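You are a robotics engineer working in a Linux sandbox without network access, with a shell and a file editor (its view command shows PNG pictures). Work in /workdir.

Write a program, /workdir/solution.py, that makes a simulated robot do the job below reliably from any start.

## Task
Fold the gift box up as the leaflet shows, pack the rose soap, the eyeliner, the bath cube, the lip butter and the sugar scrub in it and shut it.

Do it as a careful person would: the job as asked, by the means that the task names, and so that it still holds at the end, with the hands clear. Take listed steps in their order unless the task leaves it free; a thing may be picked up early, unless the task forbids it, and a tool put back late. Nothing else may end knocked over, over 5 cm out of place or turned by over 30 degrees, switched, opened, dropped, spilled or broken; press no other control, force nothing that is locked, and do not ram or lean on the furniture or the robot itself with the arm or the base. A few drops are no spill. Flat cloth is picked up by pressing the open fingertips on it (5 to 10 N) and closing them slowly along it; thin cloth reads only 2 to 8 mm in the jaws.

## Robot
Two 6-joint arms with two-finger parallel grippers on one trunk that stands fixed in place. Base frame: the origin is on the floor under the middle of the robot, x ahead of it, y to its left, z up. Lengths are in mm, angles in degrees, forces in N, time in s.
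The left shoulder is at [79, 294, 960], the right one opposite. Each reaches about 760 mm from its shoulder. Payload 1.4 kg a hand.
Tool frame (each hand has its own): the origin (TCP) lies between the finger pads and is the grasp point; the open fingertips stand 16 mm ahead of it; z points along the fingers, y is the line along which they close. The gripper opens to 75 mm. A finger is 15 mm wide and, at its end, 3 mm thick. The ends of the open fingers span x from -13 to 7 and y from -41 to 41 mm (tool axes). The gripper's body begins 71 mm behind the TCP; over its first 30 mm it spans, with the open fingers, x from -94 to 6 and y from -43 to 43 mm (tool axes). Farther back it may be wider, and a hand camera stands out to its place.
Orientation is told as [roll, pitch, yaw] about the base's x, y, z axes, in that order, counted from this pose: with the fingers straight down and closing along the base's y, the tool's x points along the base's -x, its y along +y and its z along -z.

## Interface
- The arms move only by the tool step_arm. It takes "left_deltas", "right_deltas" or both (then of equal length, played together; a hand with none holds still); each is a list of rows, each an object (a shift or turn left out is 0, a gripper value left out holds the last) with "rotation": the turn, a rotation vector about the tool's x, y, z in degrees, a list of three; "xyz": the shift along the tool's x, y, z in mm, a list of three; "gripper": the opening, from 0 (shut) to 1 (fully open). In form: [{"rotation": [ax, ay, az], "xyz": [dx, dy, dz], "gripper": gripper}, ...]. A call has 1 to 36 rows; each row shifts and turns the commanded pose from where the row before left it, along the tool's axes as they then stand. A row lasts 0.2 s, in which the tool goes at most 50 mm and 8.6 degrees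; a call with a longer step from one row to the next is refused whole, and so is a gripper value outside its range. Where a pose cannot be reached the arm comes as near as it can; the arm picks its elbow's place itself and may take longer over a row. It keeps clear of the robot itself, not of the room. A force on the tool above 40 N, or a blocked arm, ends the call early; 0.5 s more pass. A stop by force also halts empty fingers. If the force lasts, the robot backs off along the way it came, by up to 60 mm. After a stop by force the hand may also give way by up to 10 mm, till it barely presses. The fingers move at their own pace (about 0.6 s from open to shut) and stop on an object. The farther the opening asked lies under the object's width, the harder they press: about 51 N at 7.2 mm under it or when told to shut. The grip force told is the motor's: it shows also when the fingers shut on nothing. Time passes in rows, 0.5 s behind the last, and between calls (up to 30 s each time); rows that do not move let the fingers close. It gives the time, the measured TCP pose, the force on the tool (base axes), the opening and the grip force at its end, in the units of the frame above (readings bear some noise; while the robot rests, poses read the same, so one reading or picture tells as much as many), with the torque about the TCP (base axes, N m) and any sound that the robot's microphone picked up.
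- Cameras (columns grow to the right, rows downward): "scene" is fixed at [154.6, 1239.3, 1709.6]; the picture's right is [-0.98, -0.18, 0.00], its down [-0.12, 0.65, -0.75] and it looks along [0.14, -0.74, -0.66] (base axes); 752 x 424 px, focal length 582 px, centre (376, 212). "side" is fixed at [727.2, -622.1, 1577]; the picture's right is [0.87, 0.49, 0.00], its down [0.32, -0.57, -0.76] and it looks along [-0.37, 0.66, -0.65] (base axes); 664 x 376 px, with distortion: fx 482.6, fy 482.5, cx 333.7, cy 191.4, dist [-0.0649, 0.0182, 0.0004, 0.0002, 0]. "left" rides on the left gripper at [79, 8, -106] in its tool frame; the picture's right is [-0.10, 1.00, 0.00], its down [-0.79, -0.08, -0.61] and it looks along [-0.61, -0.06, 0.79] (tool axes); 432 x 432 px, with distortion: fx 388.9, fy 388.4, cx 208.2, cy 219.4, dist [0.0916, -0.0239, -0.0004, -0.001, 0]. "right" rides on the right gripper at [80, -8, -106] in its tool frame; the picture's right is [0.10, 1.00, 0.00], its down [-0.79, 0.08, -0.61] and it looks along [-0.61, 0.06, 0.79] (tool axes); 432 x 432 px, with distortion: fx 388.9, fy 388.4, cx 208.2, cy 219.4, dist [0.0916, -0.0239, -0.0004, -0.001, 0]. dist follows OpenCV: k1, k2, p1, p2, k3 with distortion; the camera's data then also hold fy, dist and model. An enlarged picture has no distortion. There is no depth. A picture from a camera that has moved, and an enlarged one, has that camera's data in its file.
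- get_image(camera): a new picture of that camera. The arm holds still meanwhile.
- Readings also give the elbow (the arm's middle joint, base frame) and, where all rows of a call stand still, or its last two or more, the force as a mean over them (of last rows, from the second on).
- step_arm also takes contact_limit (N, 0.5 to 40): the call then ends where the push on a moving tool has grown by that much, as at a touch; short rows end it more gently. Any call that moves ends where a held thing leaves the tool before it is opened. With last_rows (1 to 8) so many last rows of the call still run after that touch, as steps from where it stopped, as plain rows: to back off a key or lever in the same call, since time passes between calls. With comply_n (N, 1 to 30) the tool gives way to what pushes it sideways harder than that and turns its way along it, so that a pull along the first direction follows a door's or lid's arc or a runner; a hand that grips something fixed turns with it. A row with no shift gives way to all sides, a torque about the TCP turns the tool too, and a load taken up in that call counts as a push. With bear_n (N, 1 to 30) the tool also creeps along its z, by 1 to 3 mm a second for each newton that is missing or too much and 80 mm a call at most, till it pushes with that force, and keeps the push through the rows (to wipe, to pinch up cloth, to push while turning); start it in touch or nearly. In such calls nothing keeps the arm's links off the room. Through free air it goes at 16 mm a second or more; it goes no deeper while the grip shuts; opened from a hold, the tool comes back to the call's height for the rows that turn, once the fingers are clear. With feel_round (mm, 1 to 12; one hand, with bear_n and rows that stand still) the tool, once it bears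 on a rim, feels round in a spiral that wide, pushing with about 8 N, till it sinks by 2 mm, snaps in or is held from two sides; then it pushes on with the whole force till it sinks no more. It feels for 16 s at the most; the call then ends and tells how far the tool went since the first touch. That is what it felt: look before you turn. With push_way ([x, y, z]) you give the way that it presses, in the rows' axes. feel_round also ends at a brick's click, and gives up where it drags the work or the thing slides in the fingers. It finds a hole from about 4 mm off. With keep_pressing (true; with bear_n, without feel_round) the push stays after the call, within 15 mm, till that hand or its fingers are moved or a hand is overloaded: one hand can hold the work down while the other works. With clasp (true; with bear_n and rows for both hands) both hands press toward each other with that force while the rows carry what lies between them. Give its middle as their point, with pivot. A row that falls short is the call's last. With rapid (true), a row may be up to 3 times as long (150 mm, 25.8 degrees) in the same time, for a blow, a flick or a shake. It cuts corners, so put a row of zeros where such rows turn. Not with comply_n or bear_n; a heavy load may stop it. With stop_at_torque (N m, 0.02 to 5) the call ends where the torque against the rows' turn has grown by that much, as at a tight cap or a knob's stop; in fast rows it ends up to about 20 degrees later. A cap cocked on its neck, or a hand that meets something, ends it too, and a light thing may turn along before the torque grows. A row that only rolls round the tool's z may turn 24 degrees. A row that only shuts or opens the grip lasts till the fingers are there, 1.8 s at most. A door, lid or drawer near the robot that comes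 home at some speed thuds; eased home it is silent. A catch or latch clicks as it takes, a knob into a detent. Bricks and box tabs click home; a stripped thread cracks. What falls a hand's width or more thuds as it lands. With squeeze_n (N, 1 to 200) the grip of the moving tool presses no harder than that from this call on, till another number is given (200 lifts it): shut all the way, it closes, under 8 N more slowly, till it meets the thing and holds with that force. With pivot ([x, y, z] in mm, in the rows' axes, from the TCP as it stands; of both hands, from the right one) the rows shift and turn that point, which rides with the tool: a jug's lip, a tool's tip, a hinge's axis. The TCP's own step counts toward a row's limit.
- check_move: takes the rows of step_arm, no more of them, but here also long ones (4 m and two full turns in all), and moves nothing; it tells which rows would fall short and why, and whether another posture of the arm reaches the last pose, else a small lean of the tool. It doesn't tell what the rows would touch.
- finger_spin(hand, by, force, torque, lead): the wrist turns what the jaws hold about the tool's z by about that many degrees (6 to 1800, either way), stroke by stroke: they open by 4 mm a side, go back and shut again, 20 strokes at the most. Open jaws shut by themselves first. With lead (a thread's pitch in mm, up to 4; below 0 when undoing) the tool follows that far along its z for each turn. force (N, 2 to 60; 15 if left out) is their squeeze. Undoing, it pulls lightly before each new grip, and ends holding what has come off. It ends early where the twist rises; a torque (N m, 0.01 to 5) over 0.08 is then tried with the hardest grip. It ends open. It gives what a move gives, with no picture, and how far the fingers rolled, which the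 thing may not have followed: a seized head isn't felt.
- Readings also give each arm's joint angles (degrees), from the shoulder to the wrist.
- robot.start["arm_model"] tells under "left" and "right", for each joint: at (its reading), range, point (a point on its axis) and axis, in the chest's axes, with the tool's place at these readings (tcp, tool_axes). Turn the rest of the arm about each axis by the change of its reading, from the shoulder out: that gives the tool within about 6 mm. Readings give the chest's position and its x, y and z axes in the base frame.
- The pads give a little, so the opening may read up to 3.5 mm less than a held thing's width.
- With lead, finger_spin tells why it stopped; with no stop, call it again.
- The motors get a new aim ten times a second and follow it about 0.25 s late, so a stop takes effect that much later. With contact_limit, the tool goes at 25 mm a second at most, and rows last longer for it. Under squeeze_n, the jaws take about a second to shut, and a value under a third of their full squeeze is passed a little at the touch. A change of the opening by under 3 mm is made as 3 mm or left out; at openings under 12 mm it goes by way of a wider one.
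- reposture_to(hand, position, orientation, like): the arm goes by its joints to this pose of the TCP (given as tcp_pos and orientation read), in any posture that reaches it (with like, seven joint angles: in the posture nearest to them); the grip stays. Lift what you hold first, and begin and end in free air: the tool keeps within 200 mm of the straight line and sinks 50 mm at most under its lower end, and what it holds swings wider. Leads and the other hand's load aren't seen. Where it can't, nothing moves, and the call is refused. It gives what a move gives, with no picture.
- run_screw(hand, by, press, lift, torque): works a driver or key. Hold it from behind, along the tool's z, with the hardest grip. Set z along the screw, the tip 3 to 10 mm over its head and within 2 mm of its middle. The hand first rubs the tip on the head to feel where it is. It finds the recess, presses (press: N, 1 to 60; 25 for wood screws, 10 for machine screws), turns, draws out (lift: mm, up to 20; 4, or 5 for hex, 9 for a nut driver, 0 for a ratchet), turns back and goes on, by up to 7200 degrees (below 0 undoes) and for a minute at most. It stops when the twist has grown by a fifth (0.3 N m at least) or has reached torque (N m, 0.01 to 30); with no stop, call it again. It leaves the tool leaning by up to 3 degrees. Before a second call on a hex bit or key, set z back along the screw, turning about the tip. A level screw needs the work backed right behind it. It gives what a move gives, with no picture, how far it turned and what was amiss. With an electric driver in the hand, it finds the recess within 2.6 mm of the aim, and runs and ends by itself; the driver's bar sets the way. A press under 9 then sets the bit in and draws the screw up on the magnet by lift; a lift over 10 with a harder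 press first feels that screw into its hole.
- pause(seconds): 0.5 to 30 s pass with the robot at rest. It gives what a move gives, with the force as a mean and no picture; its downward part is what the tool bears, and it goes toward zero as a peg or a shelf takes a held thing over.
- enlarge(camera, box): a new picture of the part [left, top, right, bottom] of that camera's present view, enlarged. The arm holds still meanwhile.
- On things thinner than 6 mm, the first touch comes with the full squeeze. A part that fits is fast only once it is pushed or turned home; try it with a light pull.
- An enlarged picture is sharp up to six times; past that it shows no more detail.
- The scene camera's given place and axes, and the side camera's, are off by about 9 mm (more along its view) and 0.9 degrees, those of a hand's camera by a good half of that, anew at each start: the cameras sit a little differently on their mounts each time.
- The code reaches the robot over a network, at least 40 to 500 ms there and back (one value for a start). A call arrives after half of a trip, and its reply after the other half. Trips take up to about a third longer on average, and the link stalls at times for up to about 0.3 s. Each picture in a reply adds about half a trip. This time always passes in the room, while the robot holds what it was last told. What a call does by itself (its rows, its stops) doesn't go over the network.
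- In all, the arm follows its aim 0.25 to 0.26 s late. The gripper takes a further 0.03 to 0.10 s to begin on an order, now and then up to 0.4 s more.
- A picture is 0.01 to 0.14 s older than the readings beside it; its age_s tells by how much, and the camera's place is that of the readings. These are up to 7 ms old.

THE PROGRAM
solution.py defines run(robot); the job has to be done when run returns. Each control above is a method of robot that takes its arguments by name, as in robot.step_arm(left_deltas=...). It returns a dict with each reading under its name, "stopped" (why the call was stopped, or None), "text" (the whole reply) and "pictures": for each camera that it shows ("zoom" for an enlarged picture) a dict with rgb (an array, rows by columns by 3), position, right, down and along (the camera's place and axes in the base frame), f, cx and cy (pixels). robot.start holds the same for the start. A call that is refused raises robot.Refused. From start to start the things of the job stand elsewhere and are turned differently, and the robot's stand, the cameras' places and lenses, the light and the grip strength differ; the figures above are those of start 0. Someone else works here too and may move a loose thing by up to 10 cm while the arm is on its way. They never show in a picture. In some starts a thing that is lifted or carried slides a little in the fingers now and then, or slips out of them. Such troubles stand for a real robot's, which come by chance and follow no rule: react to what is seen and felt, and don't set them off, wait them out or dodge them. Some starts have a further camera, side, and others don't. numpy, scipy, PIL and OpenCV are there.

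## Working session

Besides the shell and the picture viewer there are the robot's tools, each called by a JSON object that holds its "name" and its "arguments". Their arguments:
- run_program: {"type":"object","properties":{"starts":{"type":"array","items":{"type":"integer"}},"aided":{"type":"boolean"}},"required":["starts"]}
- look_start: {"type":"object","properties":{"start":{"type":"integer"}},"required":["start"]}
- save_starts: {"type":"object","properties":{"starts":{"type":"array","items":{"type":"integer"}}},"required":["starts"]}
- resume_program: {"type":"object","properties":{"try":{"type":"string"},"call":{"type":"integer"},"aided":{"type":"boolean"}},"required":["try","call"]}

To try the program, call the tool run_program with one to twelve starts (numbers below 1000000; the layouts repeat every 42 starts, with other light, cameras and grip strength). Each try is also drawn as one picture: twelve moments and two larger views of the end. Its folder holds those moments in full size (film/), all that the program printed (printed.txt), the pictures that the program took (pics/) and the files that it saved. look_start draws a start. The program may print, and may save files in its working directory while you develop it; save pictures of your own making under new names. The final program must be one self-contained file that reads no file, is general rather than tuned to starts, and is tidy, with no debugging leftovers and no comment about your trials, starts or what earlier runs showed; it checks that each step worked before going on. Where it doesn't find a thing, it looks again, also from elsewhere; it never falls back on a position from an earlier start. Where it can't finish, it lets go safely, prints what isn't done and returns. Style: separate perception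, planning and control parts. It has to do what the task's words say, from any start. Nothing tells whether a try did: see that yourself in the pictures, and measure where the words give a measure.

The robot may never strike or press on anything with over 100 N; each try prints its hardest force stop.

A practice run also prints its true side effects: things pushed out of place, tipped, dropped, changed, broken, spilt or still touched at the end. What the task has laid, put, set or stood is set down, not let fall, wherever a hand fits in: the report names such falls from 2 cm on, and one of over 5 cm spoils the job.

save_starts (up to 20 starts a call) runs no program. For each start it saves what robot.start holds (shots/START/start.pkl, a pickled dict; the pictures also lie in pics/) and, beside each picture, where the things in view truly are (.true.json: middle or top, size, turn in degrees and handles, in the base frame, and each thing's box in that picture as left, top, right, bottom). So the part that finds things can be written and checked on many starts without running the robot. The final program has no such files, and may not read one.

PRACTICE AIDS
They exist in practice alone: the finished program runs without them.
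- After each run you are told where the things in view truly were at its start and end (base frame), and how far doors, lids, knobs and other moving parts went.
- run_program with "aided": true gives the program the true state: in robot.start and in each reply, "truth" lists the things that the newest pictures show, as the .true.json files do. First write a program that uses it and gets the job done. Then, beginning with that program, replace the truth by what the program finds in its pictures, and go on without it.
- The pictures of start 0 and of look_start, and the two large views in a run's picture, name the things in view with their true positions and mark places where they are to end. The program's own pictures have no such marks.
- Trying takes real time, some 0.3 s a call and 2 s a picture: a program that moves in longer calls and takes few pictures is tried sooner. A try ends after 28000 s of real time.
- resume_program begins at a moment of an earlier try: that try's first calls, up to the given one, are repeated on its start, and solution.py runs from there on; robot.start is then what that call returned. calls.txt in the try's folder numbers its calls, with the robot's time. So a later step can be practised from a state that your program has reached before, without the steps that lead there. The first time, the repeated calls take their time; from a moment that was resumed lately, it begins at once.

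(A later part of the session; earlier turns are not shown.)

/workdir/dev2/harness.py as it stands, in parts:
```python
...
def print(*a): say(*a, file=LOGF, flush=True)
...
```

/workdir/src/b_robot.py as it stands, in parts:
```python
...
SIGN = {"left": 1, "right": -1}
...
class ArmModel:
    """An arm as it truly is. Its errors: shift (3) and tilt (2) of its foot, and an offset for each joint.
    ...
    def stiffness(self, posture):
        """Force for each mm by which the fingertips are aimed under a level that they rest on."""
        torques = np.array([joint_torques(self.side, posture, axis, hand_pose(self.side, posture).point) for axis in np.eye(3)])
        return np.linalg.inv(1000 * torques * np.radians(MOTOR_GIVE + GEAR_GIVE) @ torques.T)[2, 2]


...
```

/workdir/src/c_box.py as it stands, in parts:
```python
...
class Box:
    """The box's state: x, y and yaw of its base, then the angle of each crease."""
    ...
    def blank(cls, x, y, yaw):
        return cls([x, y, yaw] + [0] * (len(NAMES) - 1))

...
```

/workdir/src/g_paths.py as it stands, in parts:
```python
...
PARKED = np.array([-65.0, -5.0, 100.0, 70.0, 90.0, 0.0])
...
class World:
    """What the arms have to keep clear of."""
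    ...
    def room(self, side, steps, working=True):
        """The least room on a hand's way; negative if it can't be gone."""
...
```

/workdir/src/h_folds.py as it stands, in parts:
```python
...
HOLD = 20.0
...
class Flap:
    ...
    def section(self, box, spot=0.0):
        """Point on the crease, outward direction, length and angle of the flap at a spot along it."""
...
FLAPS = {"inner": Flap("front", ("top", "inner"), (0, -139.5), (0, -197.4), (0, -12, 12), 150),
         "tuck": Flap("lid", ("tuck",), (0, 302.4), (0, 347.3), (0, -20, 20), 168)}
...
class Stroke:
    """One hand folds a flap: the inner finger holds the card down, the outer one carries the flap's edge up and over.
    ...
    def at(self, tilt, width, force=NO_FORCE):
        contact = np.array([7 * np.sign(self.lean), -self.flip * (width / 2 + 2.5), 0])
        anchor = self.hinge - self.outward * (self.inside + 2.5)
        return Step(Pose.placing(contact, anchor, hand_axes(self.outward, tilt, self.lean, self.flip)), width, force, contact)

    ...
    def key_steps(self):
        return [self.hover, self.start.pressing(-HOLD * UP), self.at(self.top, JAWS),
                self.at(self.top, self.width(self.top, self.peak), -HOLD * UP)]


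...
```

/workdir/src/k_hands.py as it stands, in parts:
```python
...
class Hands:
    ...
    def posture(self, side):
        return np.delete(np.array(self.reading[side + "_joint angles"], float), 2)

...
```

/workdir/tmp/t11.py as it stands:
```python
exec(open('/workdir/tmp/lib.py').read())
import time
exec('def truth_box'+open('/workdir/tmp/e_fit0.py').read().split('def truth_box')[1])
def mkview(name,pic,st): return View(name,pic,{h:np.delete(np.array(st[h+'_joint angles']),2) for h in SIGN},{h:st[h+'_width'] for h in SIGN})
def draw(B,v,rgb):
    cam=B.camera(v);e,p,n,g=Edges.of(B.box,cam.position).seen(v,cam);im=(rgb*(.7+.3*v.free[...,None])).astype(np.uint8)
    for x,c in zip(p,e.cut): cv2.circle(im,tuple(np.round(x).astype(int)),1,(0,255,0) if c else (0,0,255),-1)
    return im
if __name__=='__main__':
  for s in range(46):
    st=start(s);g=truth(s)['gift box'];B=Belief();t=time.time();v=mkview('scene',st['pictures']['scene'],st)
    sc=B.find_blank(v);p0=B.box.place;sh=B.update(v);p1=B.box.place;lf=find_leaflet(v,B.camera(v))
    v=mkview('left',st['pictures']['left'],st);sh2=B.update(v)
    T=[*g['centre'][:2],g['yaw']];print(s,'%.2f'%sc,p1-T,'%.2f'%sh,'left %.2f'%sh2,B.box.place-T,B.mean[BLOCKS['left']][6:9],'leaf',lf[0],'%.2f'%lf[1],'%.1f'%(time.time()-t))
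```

{"name": "run_program", "arguments": {"starts": [15,25,18], "aided": true}}

```text
start 15: the program ran to its end; ended at 124 s after 66 calls; force stops 3, the hardest at 49 N; side effects: none; picture: runs/031_start15/film.png
truly, at the start (base frame, mm): gift box middle [384.0, 291.0, 741.0], turned 13.0 degrees; rose soap middle [316.0, 18.0, 750.0], turned 108.0 degrees; gift box inside top [384.0, 293.0, 743.0], turned 13.0 degrees; eyeliner middle [429.0, 28.0, 749.0], turned 93.0 degrees; bath cube middle [584.0, -106.0, 750.0], turned -43.0 degrees; lip butter middle [569.0, 66.0, 749.0], turned 31.0 degrees; sugar scrub middle [632.0, -24.0, 750.0], turned -46.0 degrees; gift box left front ear middle [304.0, 157.0, 741.0], turned to -0.0 degrees (shut 90.0, open 0.0); gift box left side middle [278.0, 267.0, 741.0], turned to -0.0 degrees (shut 90.0, open 0.0); gift box front wall middle [409.0, 181.0, 741.0], turned to -0.0 degrees (shut 90.0, open 0.0); gift box wall top middle [416.0, 152.0, 741.0], turned to -0.0 degrees (shut 90.0, open 0.0); gift box inner wall middle [423.0, 123.0, 741.0], turned to -0.0 degrees (shut 90.0, open 0.0); gift box right front ear middle [514.0, 206.0, 741.0], turned to -0.0 degrees (shut 90.0, open 0.0); gift box left back ear middle [253.0, 377.0, 741.0], turned to 0.0 degrees (shut 90.0, open 0.0); gift box right side middle [489.0, 316.0, 741.0], turned to -0.0 degrees (shut 90.0, open 0.0); gift box back wall middle [359.0, 402.0, 741.0], turned to -0.0 degrees (shut 90.0, open 0.0)
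truly, at the end (base frame, mm): gift box middle [383.0, 295.0, 742.0], turned 10.0 degrees; rose soap middle [316.0, 18.0, 750.0], turned 108.0 degrees; gift box inside top [383.0, 297.0, 743.0], turned 10.0 degrees; eyeliner middle [429.0, 28.0, 749.0], turned 93.0 degrees; bath cube middle [584.0, -106.0, 750.0], turned -43.0 degrees; lip butter middle [569.0, 66.0, 749.0], turned 31.0 degrees; sugar scrub middle [632.0, -24.0, 750.0], turned -46.0 degrees; gift box lid flap middle [325.0, 613.0, 749.0], turned to 20.7 degrees (shut 90.0, open 0.0); gift box lid middle [343.0, 513.0, 741.0], turned to 0.0 degrees (shut 90.0, open 0.0); gift box right lid wing middle [437.0, 533.0, 749.0], turned to 20.4 degrees (shut 90.0, open 0.0); gift box left lid wing middle [246.0, 498.0, 742.0], turned to 0.2 degrees (shut 90.0, open 0.0); gift box back wall middle [362.0, 406.0, 741.0], turned to -0.0 degrees (shut 90.0, open 0.0); gift box right back ear middle [468.0, 425.0, 748.0], turned to 0.0 degrees (shut 90.0, open 0.0); gift box left back ear middle [256.0, 386.0, 742.0], turned to 0.0 degrees (shut 90.0, open 0.0); gift box inner wall middle [414.0, 125.0, 742.0], turned to -0.0 degrees (shut 90.0, open 0.0); gift box left front ear middle [297.0, 165.0, 742.0], turned to 0.1 degrees (shut 90.0, open 0.0)
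truly, parts that move: gift box left front ear turns from 90 (shut) to 0 (open) degrees: -0 at the start, -0 to 0.1 on the way, 0.1 at the end; gift box left side turns from 90 (shut) to 0 (open) degrees: -0 at the start, -0 to -0 on the way, 0 at the end; gift box front wall turns from 90 (shut) to 0 (open) degrees: -0 at the start, -0 to 0.1 on the way, 0 at the end; gift box wall top turns from 90 (shut) to 0 (open) degrees: -0 at the start, -0 to -0 on the way, -0 at the end; gift box inner wall turns from 90 (shut) to 0 (open) degrees: -0 at the start, -0 to -0 on the way, -0 at the end; gift box right front ear turns from 90 (shut) to 0 (open) degrees: -0 at the start, -0 to -0 on the way, 0 at the end; gift box left back ear turns from 90 (shut) to 0 (open) degrees: 0 at the start, 0 to 0 on the way, 0 at the end; gift box right side turns from 90 (shut) to 0 (open) degrees: -0 at the start, -0 to 13.9 on the way, 13.9 at the end

start 25: the program ran to its end; ended at 106 s after 70 calls; force stops 3, the hardest at 43 N; side effects: none; picture: runs/031_start25/film.png
truly, at the start (base frame, mm): gift box middle [401.0, 240.0, 741.0], turned 8.0 degrees; rose soap middle [475.0, -130.0, 750.0], turned -96.0 degrees; gift box inside top [400.0, 241.0, 743.0], turned 8.0 degrees; eyeliner middle [336.0, -89.0, 749.0], turned -113.0 degrees; bath cube middle [533.0, 3.0, 750.0], turned 110.0 degrees; lip butter middle [653.0, -27.0, 749.0], turned 146.0 degrees; sugar scrub middle [591.0, -150.0, 750.0], turned 171.0 degrees; gift box left side middle [293.0, 225.0, 741.0], turned to -0.0 degrees (shut 90.0, open 0.0); gift box left front ear middle [309.0, 114.0, 741.0], turned to -0.0 degrees (shut 90.0, open 0.0); gift box front wall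 middle [416.0, 128.0, 741.0], turned to -0.0 degrees (shut 90.0, open 0.0); gift box wall top middle [420.0, 98.0, 741.0], turned to -0.0 degrees (shut 90.0, open 0.0); gift box inner wall middle [424.0, 69.0, 741.0], turned to -0.0 degrees (shut 90.0, open 0.0); gift box left back ear middle [278.0, 337.0, 741.0], turned to 0.0 degrees (shut 90.0, open 0.0); gift box back wall middle [385.0, 352.0, 741.0], turned to -0.0 degrees (shut 90.0, open 0.0); gift box right side middle [508.0, 255.0, 741.0], turned to -0.0 degrees (shut 90.0, open 0.0); gift box right front ear middle [523.0, 143.0, 741.0], turned to -0.0 degrees (shut 90.0, open 0.0)
truly, at the end (base frame, mm): gift box middle [407.0, 241.0, 742.0], turned 8.0 degrees; rose soap middle [475.0, -130.0, 750.0], turned -96.0 degrees; gift box inside top [406.0, 243.0, 743.0], turned 8.0 degrees; eyeliner middle [336.0, -89.0, 749.0], turned -113.0 degrees; bath cube middle [533.0, 3.0, 750.0], turned 110.0 degrees; lip butter middle [653.0, -27.0, 749.0], turned 146.0 degrees; sugar scrub middle [591.0, -150.0, 750.0], turned 171.0 degrees; gift box lid flap middle [362.0, 562.0, 749.0], turned to 20.0 degrees (shut 90.0, open 0.0); gift box lid middle [376.0, 461.0, 741.0], turned to 0.0 degrees (shut 90.0, open 0.0); gift box right lid wing middle [471.0, 477.0, 748.0], turned to 19.4 degrees (shut 90.0, open 0.0); gift box left lid wing middle [279.0, 450.0, 742.0], turned to 0.2 degrees (shut 90.0, open 0.0); gift box back wall middle [391.0, 354.0, 742.0], turned to -0.0 degrees (shut 90.0, open 0.0); gift box right back ear middle [497.0, 368.0, 750.0], turned to 0.0 degrees (shut 90.0, open 0.0); gift box left back ear middle [284.0, 338.0, 742.0], turned to 0.0 degrees (shut 90.0, open 0.0); gift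 box right side middle [512.0, 256.0, 750.0], turned to 18.3 degrees (shut 90.0, open 0.0); gift box left side middle [299.0, 226.0, 742.0], turned to 0.0 degrees (shut 90.0, open 0.0)
truly, parts that move: gift box left side turns from 90 (shut) to 0 (open) degrees: -0 at the start, -0 to -0 on the way, 0 at the end; gift box left front ear turns from 90 (shut) to 0 (open) degrees: -0 at the start, -0 to -0 on the way, 0 at the end; gift box front wall turns from 90 (shut) to 0 (open) degrees: -0 at the start, -0 to 0.1 on the way, 0 at the end; gift box wall top turns from 90 (shut) to 0 (open) degrees: -0 at the start, -0 to -0 on the way, -0 at the end; gift box inner wall turns from 90 (shut) to 0 (open) degrees: -0 at the start, -0 to -0 on the way, -0 at the end; gift box left back ear turns from 90 (shut) to 0 (open) degrees: 0 at the start, 0 to 0 on the way, 0 at the end; gift box back wall turns from 90 (shut) to 0 (open) degrees: -0 at the start, -0 to -0 on the way, -0 at the end; gift box right side turns from 90 (shut) to 0 (open) degrees: -0 at the start, -0 to 47.1 on the way, 18.3 at the end

start 18: the program ran to its end; ended at 114 s after 72 calls; force stops 3, the hardest at 59 N; side effects: none; picture: runs/031_start18/film.png
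truly, at the start (base frame, mm): gift box middle [385.0, 137.0, 741.0], turned 7.0 degrees; rose soap middle [220.0, -183.0, 750.0], turned 49.0 degrees; gift box inside top [385.0, 138.0, 743.0], turned 7.0 degrees; eyeliner middle [393.0, -234.0, 749.0], turned 74.0 degrees; bath cube middle [443.0, -151.0, 750.0], turned 73.0 degrees; lip butter middle [270.0, -301.0, 749.0], turned -22.0 degrees; sugar scrub middle [377.0, -125.0, 750.0], turned -86.0 degrees; gift box left front ear middle [292.0, 11.0, 741.0], turned to -0.0 degrees (shut 90.0, open 0.0); gift box left side middle [278.0, 123.0, 741.0], turned to -0.0 degrees (shut 90.0, open 0.0); gift box front wall middle [399.0, 24.0, 741.0], turned to -0.0 degrees (shut 90.0, open 0.0); gift box wall top middle [403.0, -5.0, 741.0], turned to -0.0 degrees (shut 90.0, open 0.0); gift box inner wall middle [407.0, -35.0, 741.0], turned to -0.0 degrees (shut 90.0, open 0.0); gift box left back ear middle [264.0, 235.0, 741.0], turned to 0.0 degrees (shut 90.0, open 0.0); gift box right front ear middle [506.0, 39.0, 741.0], turned to -0.0 degrees (shut 90.0, open 0.0); gift box back wall middle [371.0, 249.0, 741.0], turned to -0.0 degrees (shut 90.0, open 0.0); gift box right side middle [492.0, 150.0, 741.0], turned to -0.0 degrees (shut 90.0, open 0.0)
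truly, at the end (base frame, mm): gift box middle [375.0, 133.0, 742.0], turned 8.0 degrees; rose soap middle [220.0, -183.0, 750.0], turned 49.0 degrees; gift box inside top [375.0, 134.0, 743.0], turned 8.0 degrees; eyeliner middle [393.0, -234.0, 749.0], turned 74.0 degrees; bath cube middle [443.0, -151.0, 750.0], turned 73.0 degrees; lip butter middle [270.0, -301.0, 749.0], turned -22.0 degrees; sugar scrub middle [377.0, -125.0, 750.0], turned -86.0 degrees; gift box lid flap middle [330.0, 453.0, 749.0], turned to 20.5 degrees (shut 90.0, open 0.0); gift box lid middle [344.0, 352.0, 741.0], turned to 0.0 degrees (shut 90.0, open 0.0); gift box right lid wing middle [440.0, 369.0, 746.0], turned to 13.9 degrees (shut 90.0, open 0.0); gift box left lid wing middle [247.0, 342.0, 742.0], turned to 0.2 degrees (shut 90.0, open 0.0); gift box back wall middle [359.0, 245.0, 742.0], turned to -0.0 degrees (shut 90.0, open 0.0); gift box right back ear middle [466.0, 259.0, 744.0], turned to 0.0 degrees (shut 90.0, open 0.0); gift box left back ear middle [253.0, 229.0, 742.0], turned to 0.0 degrees (shut 90.0, open 0.0); gift box inner wall middle [399.0, -38.0, 742.0], turned to -0.0 degrees (shut 90.0, open 0.0); gift box right side middle [482.0, 148.0, 744.0], turned to 5.4 degrees (shut 90.0, open 0.0)
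truly, parts that move: gift box left front ear turns from 90 (shut) to 0 (open) degrees: -0 at the start, -0 to -0 on the way, 0 at the end; gift box left side turns from 90 (shut) to 0 (open) degrees: -0 at the start, -0 to -0 on the way, 0 at the end; gift box front wall turns from 90 (shut) to 0 (open) degrees: -0 at the start, -0 to 0.1 on the way, 0 at the end; gift box wall top turns from 90 (shut) to 0 (open) degrees: -0 at the start, -0 to -0 on the way, -0 at the end; gift box inner wall turns from 90 (shut) to 0 (open) degrees: -0 at the start, -0 to -0 on the way, -0 at the end; gift box left back ear turns from 90 (shut) to 0 (open) degrees: 0 at the start, 0 to 0 on the way, 0 at the end; gift box right front ear turns from 90 (shut) to 0 (open) degrees: -0 at the start, -0 to -0 on the way, 0 at the end; gift box back wall turns from 90 (shut) to 0 (open) degrees: -0 at the start, -0 to -0 on the way, -0 at the end
```

```bash
cd /workdir; cat runs/031*/log.txt | grep -v MARK | cut -c1-300
```

```text
probe right side (2, 0, 16, 22) ang 0 in 2 top 60 lean 0 flip 1 dz 1.5 K 1.2
    0:t30.9 w62.3 g0 F[-2 -1  4] a0.0 | top:t39.6 w37.2 g0 F[ 2  3 13] a13.9 | up:t43.2 w75.0 g0 F[-5  0  0] a13.9 aim err [-0.   0.1 -0.  -0.  -0.1  0.1]
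probe right wing (2, 0, 15, 22) ang -0 in 2 top 60 lean 0 flip -1 dz 0.4 K 1.1
    0:t55.2 w54.2 g0 F[-4 -2  8] a0.0 | top:t64.5 w40.9 g10 F[ 1 -2 22] a47.9 | up:t68.1 w74.7 g0 F[-3 -4  1] a20.4 aim err [-0.  -0.   0.3  0.   0.1  0.3]
probe left side (2, 1, 15, 20) ang -0 in 2 top 50 lean 0 flip 1 dz 1.5 K 7.2
  STOP 39 stopped in row 3 (left hand): the force on the tool passed its limit at 48 N (the readings []
     ['stops so far: 1, the hardest at 48 N', 'stopped in row 3 (left hand): the force on the tool passed its limit at 48 N (the readings are from after the stop); the commanded pose is now the measured one']
    0:t73.9 w62.3 g0 F[ 0 -1  1] a0.0 | top:t75.3 w62.0 g0 F[1 1 4] a0.0 | still:t77.1 w36.3 g0 F[ 0 -1 13] a0.0 | up:t80.7 w75.0 g0 F[1 1 0] a0.0 aim err [ 0.3  0.2 -0.1 -0.1  0.1  0.7]
probe left wing (2, 1, 15, 20) ang -0 in 2 top 50 lean -15 flip -1 dz 1.5 K 5.5
  STOP 50 stopped in row 3 (left hand): the force on the tool passed its limit at 48 N (the readings []
     ['stops so far: 2, the hardest at 48 N', 'stopped in row 3 (left hand): the force on the tool passed its limit at 48 N (the readings are from after the stop); the commanded pose is now the measured one']
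  STOP 51 stopped in row 3 (left hand): the force on the tool passed its limit at 49 N (the readings []
    0:t94.4 w54.2 g0 F[0 0 0] a0.0 | top:t96.0 w54.2 g0 F[ 2 -3  3] a0.0 | still:t97.5 w47.4 g0 F[-2 -2  5] a0.2 | up:t100.1 w74.7 g0 F[ 2  0 -1] a0.2 aim err [ 0.5 -0.2  0.1  1.   1.9  0.5]
probe tuck (2, 1, 15, 20) ang 0 in 2 top 60 lean 0 flip 1 dz 1.5 K 1.2
     ['stops so far: 3, the hardest at 49 N']
    0:t109.8 w54.2 g0 F[ 2  3 -1] a0.1 | top:t119.0 w41.2 g11 F[-2  6 19] a47.1 | still:t120.0 w41.2 g12 F[-3  7 19] a47.2 | up:t123.5 w75.0 g0 F[-3 -2 -1] a20.7 aim err [ 0.1  0.7 -0.5 -0.2 -0.1 -0.1]
probe right side (2, 0, 16, 22) ang 0 in 2 top 60 lean 0 flip -1 dz 2.3 K 1.2
    0:t29.2 w61.9 g0 F[0 0 5] a0.0 | top:t38.0 w36.7 g0 F[ 3  1 10] a5.3 | up:t41.2 w74.5 g0 F[-4  1 -1] a5.3 aim err [-0.   0.1 -0.4  0.3 -0.   0. ]
probe right wing (2, 0, 15, 22) ang -0 in 2 top 50 lean 0 flip -1 dz 1.3 K 1.4
    0:t51.0 w54.7 g0 F[-2  1  8] a0.0 | top:t59.7 w31.0 g0 F[ 3 -3 10] a13.9 | up:t63.0 w74.9 g0 F[-3 -1  0] a13.9 aim err [ 0.1  0.1 -0.1 -0.2  0.3  0. ]
probe left side (2, 1, 15, 20) ang -0 in 2 top 55 lean 30 flip -1 dz 1.5 K 6.5
  STOP 45 stopped in row 4 (left hand): the force on the tool passed its limit at 44 N (the readings []
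     ['stops so far: 1, the hardest at 44 N', 'stopped in row 4 (left hand): the force on the tool passed its limit at 44 N (the readings are from after the stop); the commanded pose is now the measured one']
  STOP 46 stopped in row 2 (left hand): the force on the tool passed its limit at 59 N (the readings []
    0:t74.1 w61.9 g0 F[-1  0  2] a0.0 | top:t75.7 w61.9 g0 F[1 3 6] a0.0 | still:t77.0 w57.2 g0 F[1 0 4] a0.0 | up:t79.3 w74.9 g0 F[ 1  0 -2] a0.0 aim err [-0.   0.1 -0.3  0.3 -1.   0.2]
probe left wing (2, 1, 15, 20) ang 0 in 2 top 50 lean 0 flip -1 dz 1.5 K 7.1
  STOP 57 stopped in row 3 (left hand): the force on the tool passed its limit at 50 N (the readings []
     ['stops so far: 3, the hardest at 59 N', 'stopped in row 3 (left hand): the force on the tool passed its limit at 50 N (the readings are from after the stop); the commanded pose is now the measured one']
    0:t86.5 w54.4 g0 F[-1  1  0] a0.0 | top:t88.0 w54.4 g0 F[-2 -2  6] a0.1 | still:t89.6 w28.4 g0 F[-1  1 14] a0.2 | up:t93.0 w74.9 g0 F[3 0 0] a0.2 aim err [ 0.4  0.   0.5 -0.7  0.4  0.6]
probe tuck (2, 1, 15, 20) ang 0 in 2 top 60 lean 0 flip 1 dz 1.5 K 1.9
     ['stops so far: 3, the hardest at 59 N']
    0:t100.3 w53.6 g0 F[-2 -2  0] a0.1 | top:t109.4 w41.0 g12 F[ 0  9 16] a47.5 | still:t110.2 w41.0 g11 F[-1  6 16] a47.5 | up:t113.5 w74.9 g0 F[-2  0  0] a20.5 aim err [-0.2  0.9 -0.8  0.3 -0.3 -0.5]
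probe right side (2, 0, 16, 22) ang 0 in 2 top 60 lean 0 flip 1 dz 0.0 K 1.1
    0:t22.4 w61.9 g0 F[-3  1  7] a-0.0 | top:t31.0 w48.5 g15 F[ 0  3 20] a47.1 | up:t34.2 w75.0 g0 F[-1 -1  0] a18.3 aim err [-0.1  0.4 -0.7  0.6 -0.1 -0.2]
probe right wing (2, 0, 15, 22) ang -0 in 2 top 60 lean 0 flip -1 dz -1.3 K 1.1
    0:t46.3 w54.5 g0 F[-2  0  8] a0.0 | top:t55.0 w40.5 g13 F[ 6  0 16] a47.8 | up:t58.2 w74.5 g0 F[-4 -3  1] a19.4 aim err [-0.2  0.3 -0.3  0.3 -0.   0. ]
probe left side (2, 1, 15, 20) ang 0 in 2 top 45 lean 0 flip 1 dz 1.5 K 5.8
  STOP 43 stopped in row 3 (left hand): the force on the tool passed its limit at 40 N (the readings []
     ['stops so far: 1, the hardest at 40 N', 'stopped in row 3 (left hand): the force on the tool passed its limit at 40 N (the readings are from after the stop); the commanded pose is now the measured one']
  STOP 44 stopped in row 3 (left hand): the force on the tool passed its limit at 42 N (the readings []
    0:t64.0 w62.1 g0 F[0 0 1] a-0.0 | top:t65.0 w62.1 g0 F[-1  0  0] a0.0 | still:t66.5 w55.4 g0 F[-1  0  5] a0.0 | up:t68.7 w74.8 g0 F[-2  1 -1] a0.0 aim err [-0.  -0.  -0.5  1.6 -0.5  0.1]
probe left wing (2, 1, 15, 20) ang -0 in 2 top 45 lean 0 flip -1 dz 1.5 K 4.7
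  STOP 55 stopped in row 3 (left hand): the force on the tool passed its limit at 43 N (the readings []
     ['stops so far: 3, the hardest at 43 N', 'stopped in row 3 (left hand): the force on the tool passed its limit at 43 N (the readings are from after the stop); the commanded pose is now the measured one']
    0:t79.6 w54.3 g0 F[-1 -2  0] a0.0 | top:t81.2 w54.1 g0 F[ 0 -1  6] a0.2 | still:t82.9 w29.2 g0 F[ 0  3 14] a0.2 | up:t86.1 w75.0 g0 F[4 1 0] a0.2 aim err [-0.3  0.1  0.1 -0.7  0.  -0.4]
probe tuck (2, 1, 15, 20) ang 0 in 2 top 60 lean 0 flip 1 dz 1.5 K 1.3
     ['stops so far: 3, the hardest at 43 N']
    0:t93.1 w53.6 g0 F[-1  0  0] a0.1 | top:t102.1 w41.4 g14 F[-2  8 20] a46.9 | still:t102.9 w41.4 g14 F[-1  7 19] a46.9 | up:t106.1 w75.0 g0 F[-3 -2  1] a20.0 aim err [-0.   0.1  0.4 -0.4  0.  -0.2]
```

```bash
cd /workdir
cat > tmp/t20.py <<'E'
exec(open('/workdir/tmp/t19.py').read().split('if __name__')[0])
M={h:ArmModel(h,np.zeros(17)) for h in SIGN}
def best(w,n,side='left'):
    f=FLAPS[n];out=(0,9)
    for spot,lean,flip in itertools.product(f.spots,(0,),(1,-1)):
        hinge,outward,length,angle=f.section(w.box,spot)
        for top in range(60,20,-5):
            st=Stroke(side,hinge,outward,length,angle,2,f.peak,top,lean,flip)
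            if w.room(side,st.key_steps())>0:
                K=max(M[side].stiffness(M[side].posture(st.at(t,50).pose)) for t in (0,15,25))
                if min(top,40)-8*K>min(out[0],40)-8*out[1]: out=(top,K)
                break
    return out
for yaw in (-20,0,20,40):
  for y in (100,200,300):
    row=[]
    for x in (400,430,460,490):
        w=World(Box.blank(x,y,yaw),np.array([2000,0,0.]),[],M,{h:PARKED for h in SIGN},{h:75. for h in SIGN},{h:0 for h in SIGN})
        row.append(' '.join('%2d/%.1f'%best(w,n) for n in ('left side','right side','left wing','right wing','tuck')))
    print('%3d %3d '%(yaw,y)+' | '.join(row))
E
python3 tmp/t20.py; python3 - <<'E'
import pickle,numpy as np
Ls=pickle.load(open('/workdir/tmp/layouts.pkl','rb'))
print(' ; '.join('%d: %d,%d,%d L%d,%d,%d'%(s,*L['box'],*L['leaflet']) for s,L in Ls.items()))
E
```

```text
0: 437,259,-14 L615,261,-7 ; 1: 514,307,-5 L755,218,8 ; 2: 458,144,-8 L721,200,19 ; 3: 347,72,8 L597,161,-16 ; 4: 408,129,10 L595,193,14 ; 5: 422,99,-12 L594,200,-10 ; 6: 420,95,24 L673,51,-3 ; 7: 452,157,-6 L661,276,1 ; 8: 399,260,41 L602,183,18 ; 9: 464,82,0 L729,130,-10 ; 10: 463,307,4 L659,323,-9 ; 11: 319,124,-5 L496,45,-18 ; 12: 389,325,-13 L613,188,16 ; 13: 414,364,-8 L615,326,2 ; 14: 480,154,-18 L799,213,-4 ; 15: 384,291,13 L639,233,13 ; 16: 459,121,1 L737,90,-11 ; 17: 407,90,-27 L623,118,-17 ; 18: 385,137,7 L620,64,-12 ; 19: 458,26,-5 L641,-9,-3 ; 20: 373,31,2 L683,139,22 ; 21: 308,177,5 L535,256,-5 ; 22: 345,311,-27 L591,342,0 ; 23: 553,228,22 L748,71,12 ; 24: 404,108,-19 L625,200,4 ; 25: 401,240,8 L632,316,-2 ; 26: 455,260,23 L708,282,7 ; 27: 413,115,31 L630,53,-15 ; 28: 392,109,-7 L703,175,-13 ; 29: 366,305,-12 L606,267,-10 ; 30: 417,99,17 L590,126,-2 ; 31: 456,225,4 L629,254,-8 ; 32: 411,189,-25 L633,128,-24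 ; 33: 427,309,-5 L743,332,11 ; 34: 482,201,6 L660,313,0 ; 35: 351,242,7 L649,197,-5 ; 36: 465,211,2 L724,238,-21 ; 37: 493,233,-19 L698,214,4 ; 38: 498,166,-8 L759,20,-16 ; 39: 409,241,42 L597,310,9 ; 40: 461,93,16 L742,-19,7 ; 41: 411,112,10 L692,149,-10Traceback (most recent call last):
  File "/workdir/tmp/t20.py", line 1, in <module>
    exec(open('/workdir/tmp/t19.py').read().split('if __name__')[0])
    ~~~~^^^^^^^^^^^^^^^^^^^^^^^^^^^^^^^^^^^^^^^^^^^^^^^^^^^^^^^^^^^^
  File "<string>", line 1
    exec(open('/workdir/tmp/t11.py').read().split('
                                                  ^
SyntaxError: unterminated string literal (detected at line 1)
```

```bash
cd /workdir; python3 - <<'E'
s=open('/workdir/tmp/t19.py').read().split("\nif __name__")[0]
open('/workdir/tmp/wl.py','w').write(s+'\n')
E
sed -i "1s/.*/exec(open('\/workdir\/tmp\/wl.py').read())/" tmp/t20.py; python3 tmp/t20.py
```

```text
-20 100 35/2.4 60/1.6 35/2.1 60/1.8 60/1.1 | 35/2.4  0/9.0 30/2.2  0/9.0  0/9.0 | 30/2.0  0/9.0 25/1.8  0/9.0  0/9.0 | 25/1.7  0/9.0  0/9.0  0/9.0  0/9.0
-20 200 40/3.4 60/1.8 30/1.6 60/1.9  0/9.0 | 40/3.0 60/1.6 25/1.4  0/9.0  0/9.0 | 35/2.4  0/9.0  0/9.0  0/9.0  0/9.0 | 30/2.0  0/9.0  0/9.0  0/9.0  0/9.0
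-20 300 45/2.9 60/1.6 25/1.4  0/9.0  0/9.0 | 40/2.4 60/1.4  0/9.0  0/9.0  0/9.0 | 35/2.1 60/1.8  0/9.0  0/9.0  0/9.0 | 30/1.8  0/9.0  0/9.0  0/9.0  0/9.0
  0 100 40/2.5 60/1.4 45/3.5 60/2.0 60/1.4 | 35/2.2 60/1.8 40/2.9 60/1.7 60/1.3 | 35/2.5  0/9.0 35/2.4  0/9.0 60/1.1 | 30/2.1  0/9.0 30/2.1  0/9.0 60/1.0
  0 200 40/2.8 60/1.6 40/2.5 60/1.5 60/1.2 | 40/2.7 60/1.5 35/2.1 60/1.5 60/1.1 | 35/2.3  0/9.0 35/2.4  0/9.0 60/1.1 | 30/2.0  0/9.0 30/2.1  0/9.0 60/1.0
  0 300 45/3.9 60/2.1 35/1.8 60/2.0 60/1.1 | 40/3.2 60/1.8 30/1.6 60/1.8  0/9.0 | 35/2.6  0/9.0 25/1.5  0/9.0  0/9.0 | 30/2.2  0/9.0  0/9.0  0/9.0  0/9.0
 20 100 40/1.5 60/1.1  0/9.0 55/3.0 60/2.5 | 40/1.9 60/1.2 50/4.4 60/2.4 60/2.1 | 35/1.7  0/9.0 45/3.6 60/2.0 60/1.8 | 30/1.5  0/9.0 40/2.9 60/1.7 60/1.6
 20 200 45/2.2 60/1.3  0/9.0 45/2.8 60/1.9 | 40/2.2 60/1.3 50/4.9 50/2.5 60/1.7 | 35/1.9 60/2.0 45/3.8 60/2.1 60/1.5 | 30/1.7  0/9.0 40/3.1 60/1.8 60/1.3
 20 300 45/2.9 60/1.6 45/2.9 60/1.7 60/1.4 | 40/2.4 60/1.4 40/2.6 60/1.5 60/1.3 | 35/2.1 60/1.8 35/2.4 60/1.5 60/1.1 | 30/1.8  0/9.0 35/2.4  0/9.0 60/1.0
 40 100 50/1.3 60/1.0  0/9.0 55/3.7  0/9.0 | 40/1.2 60/1.0  0/9.0 60/3.0  0/9.0 | 40/1.2 60/1.0  0/9.0 60/2.4  0/9.0 | 35/1.3  0/9.0 55/3.1 60/2.0 55/3.0
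 40 200 50/1.7 60/1.2  0/9.0 45/4.5  0/9.0 | 40/1.5 60/1.2  0/9.0 50/3.4  0/9.0 | 40/1.6 60/1.2  0/9.0 60/2.7  0/9.0 | 40/1.6  0/9.0 55/3.9 60/2.2 60/2.3
 40 300 45/2.2 60/1.4  0/9.0 40/3.9 60/2.2 | 40/1.9 60/1.2  0/9.0 50/3.1 60/2.0 | 40/1.9 60/1.3  0/9.0 60/2.6 60/1.8 | 35/1.9 60/2.0 45/3.7 60/2.1 60/1.6
```

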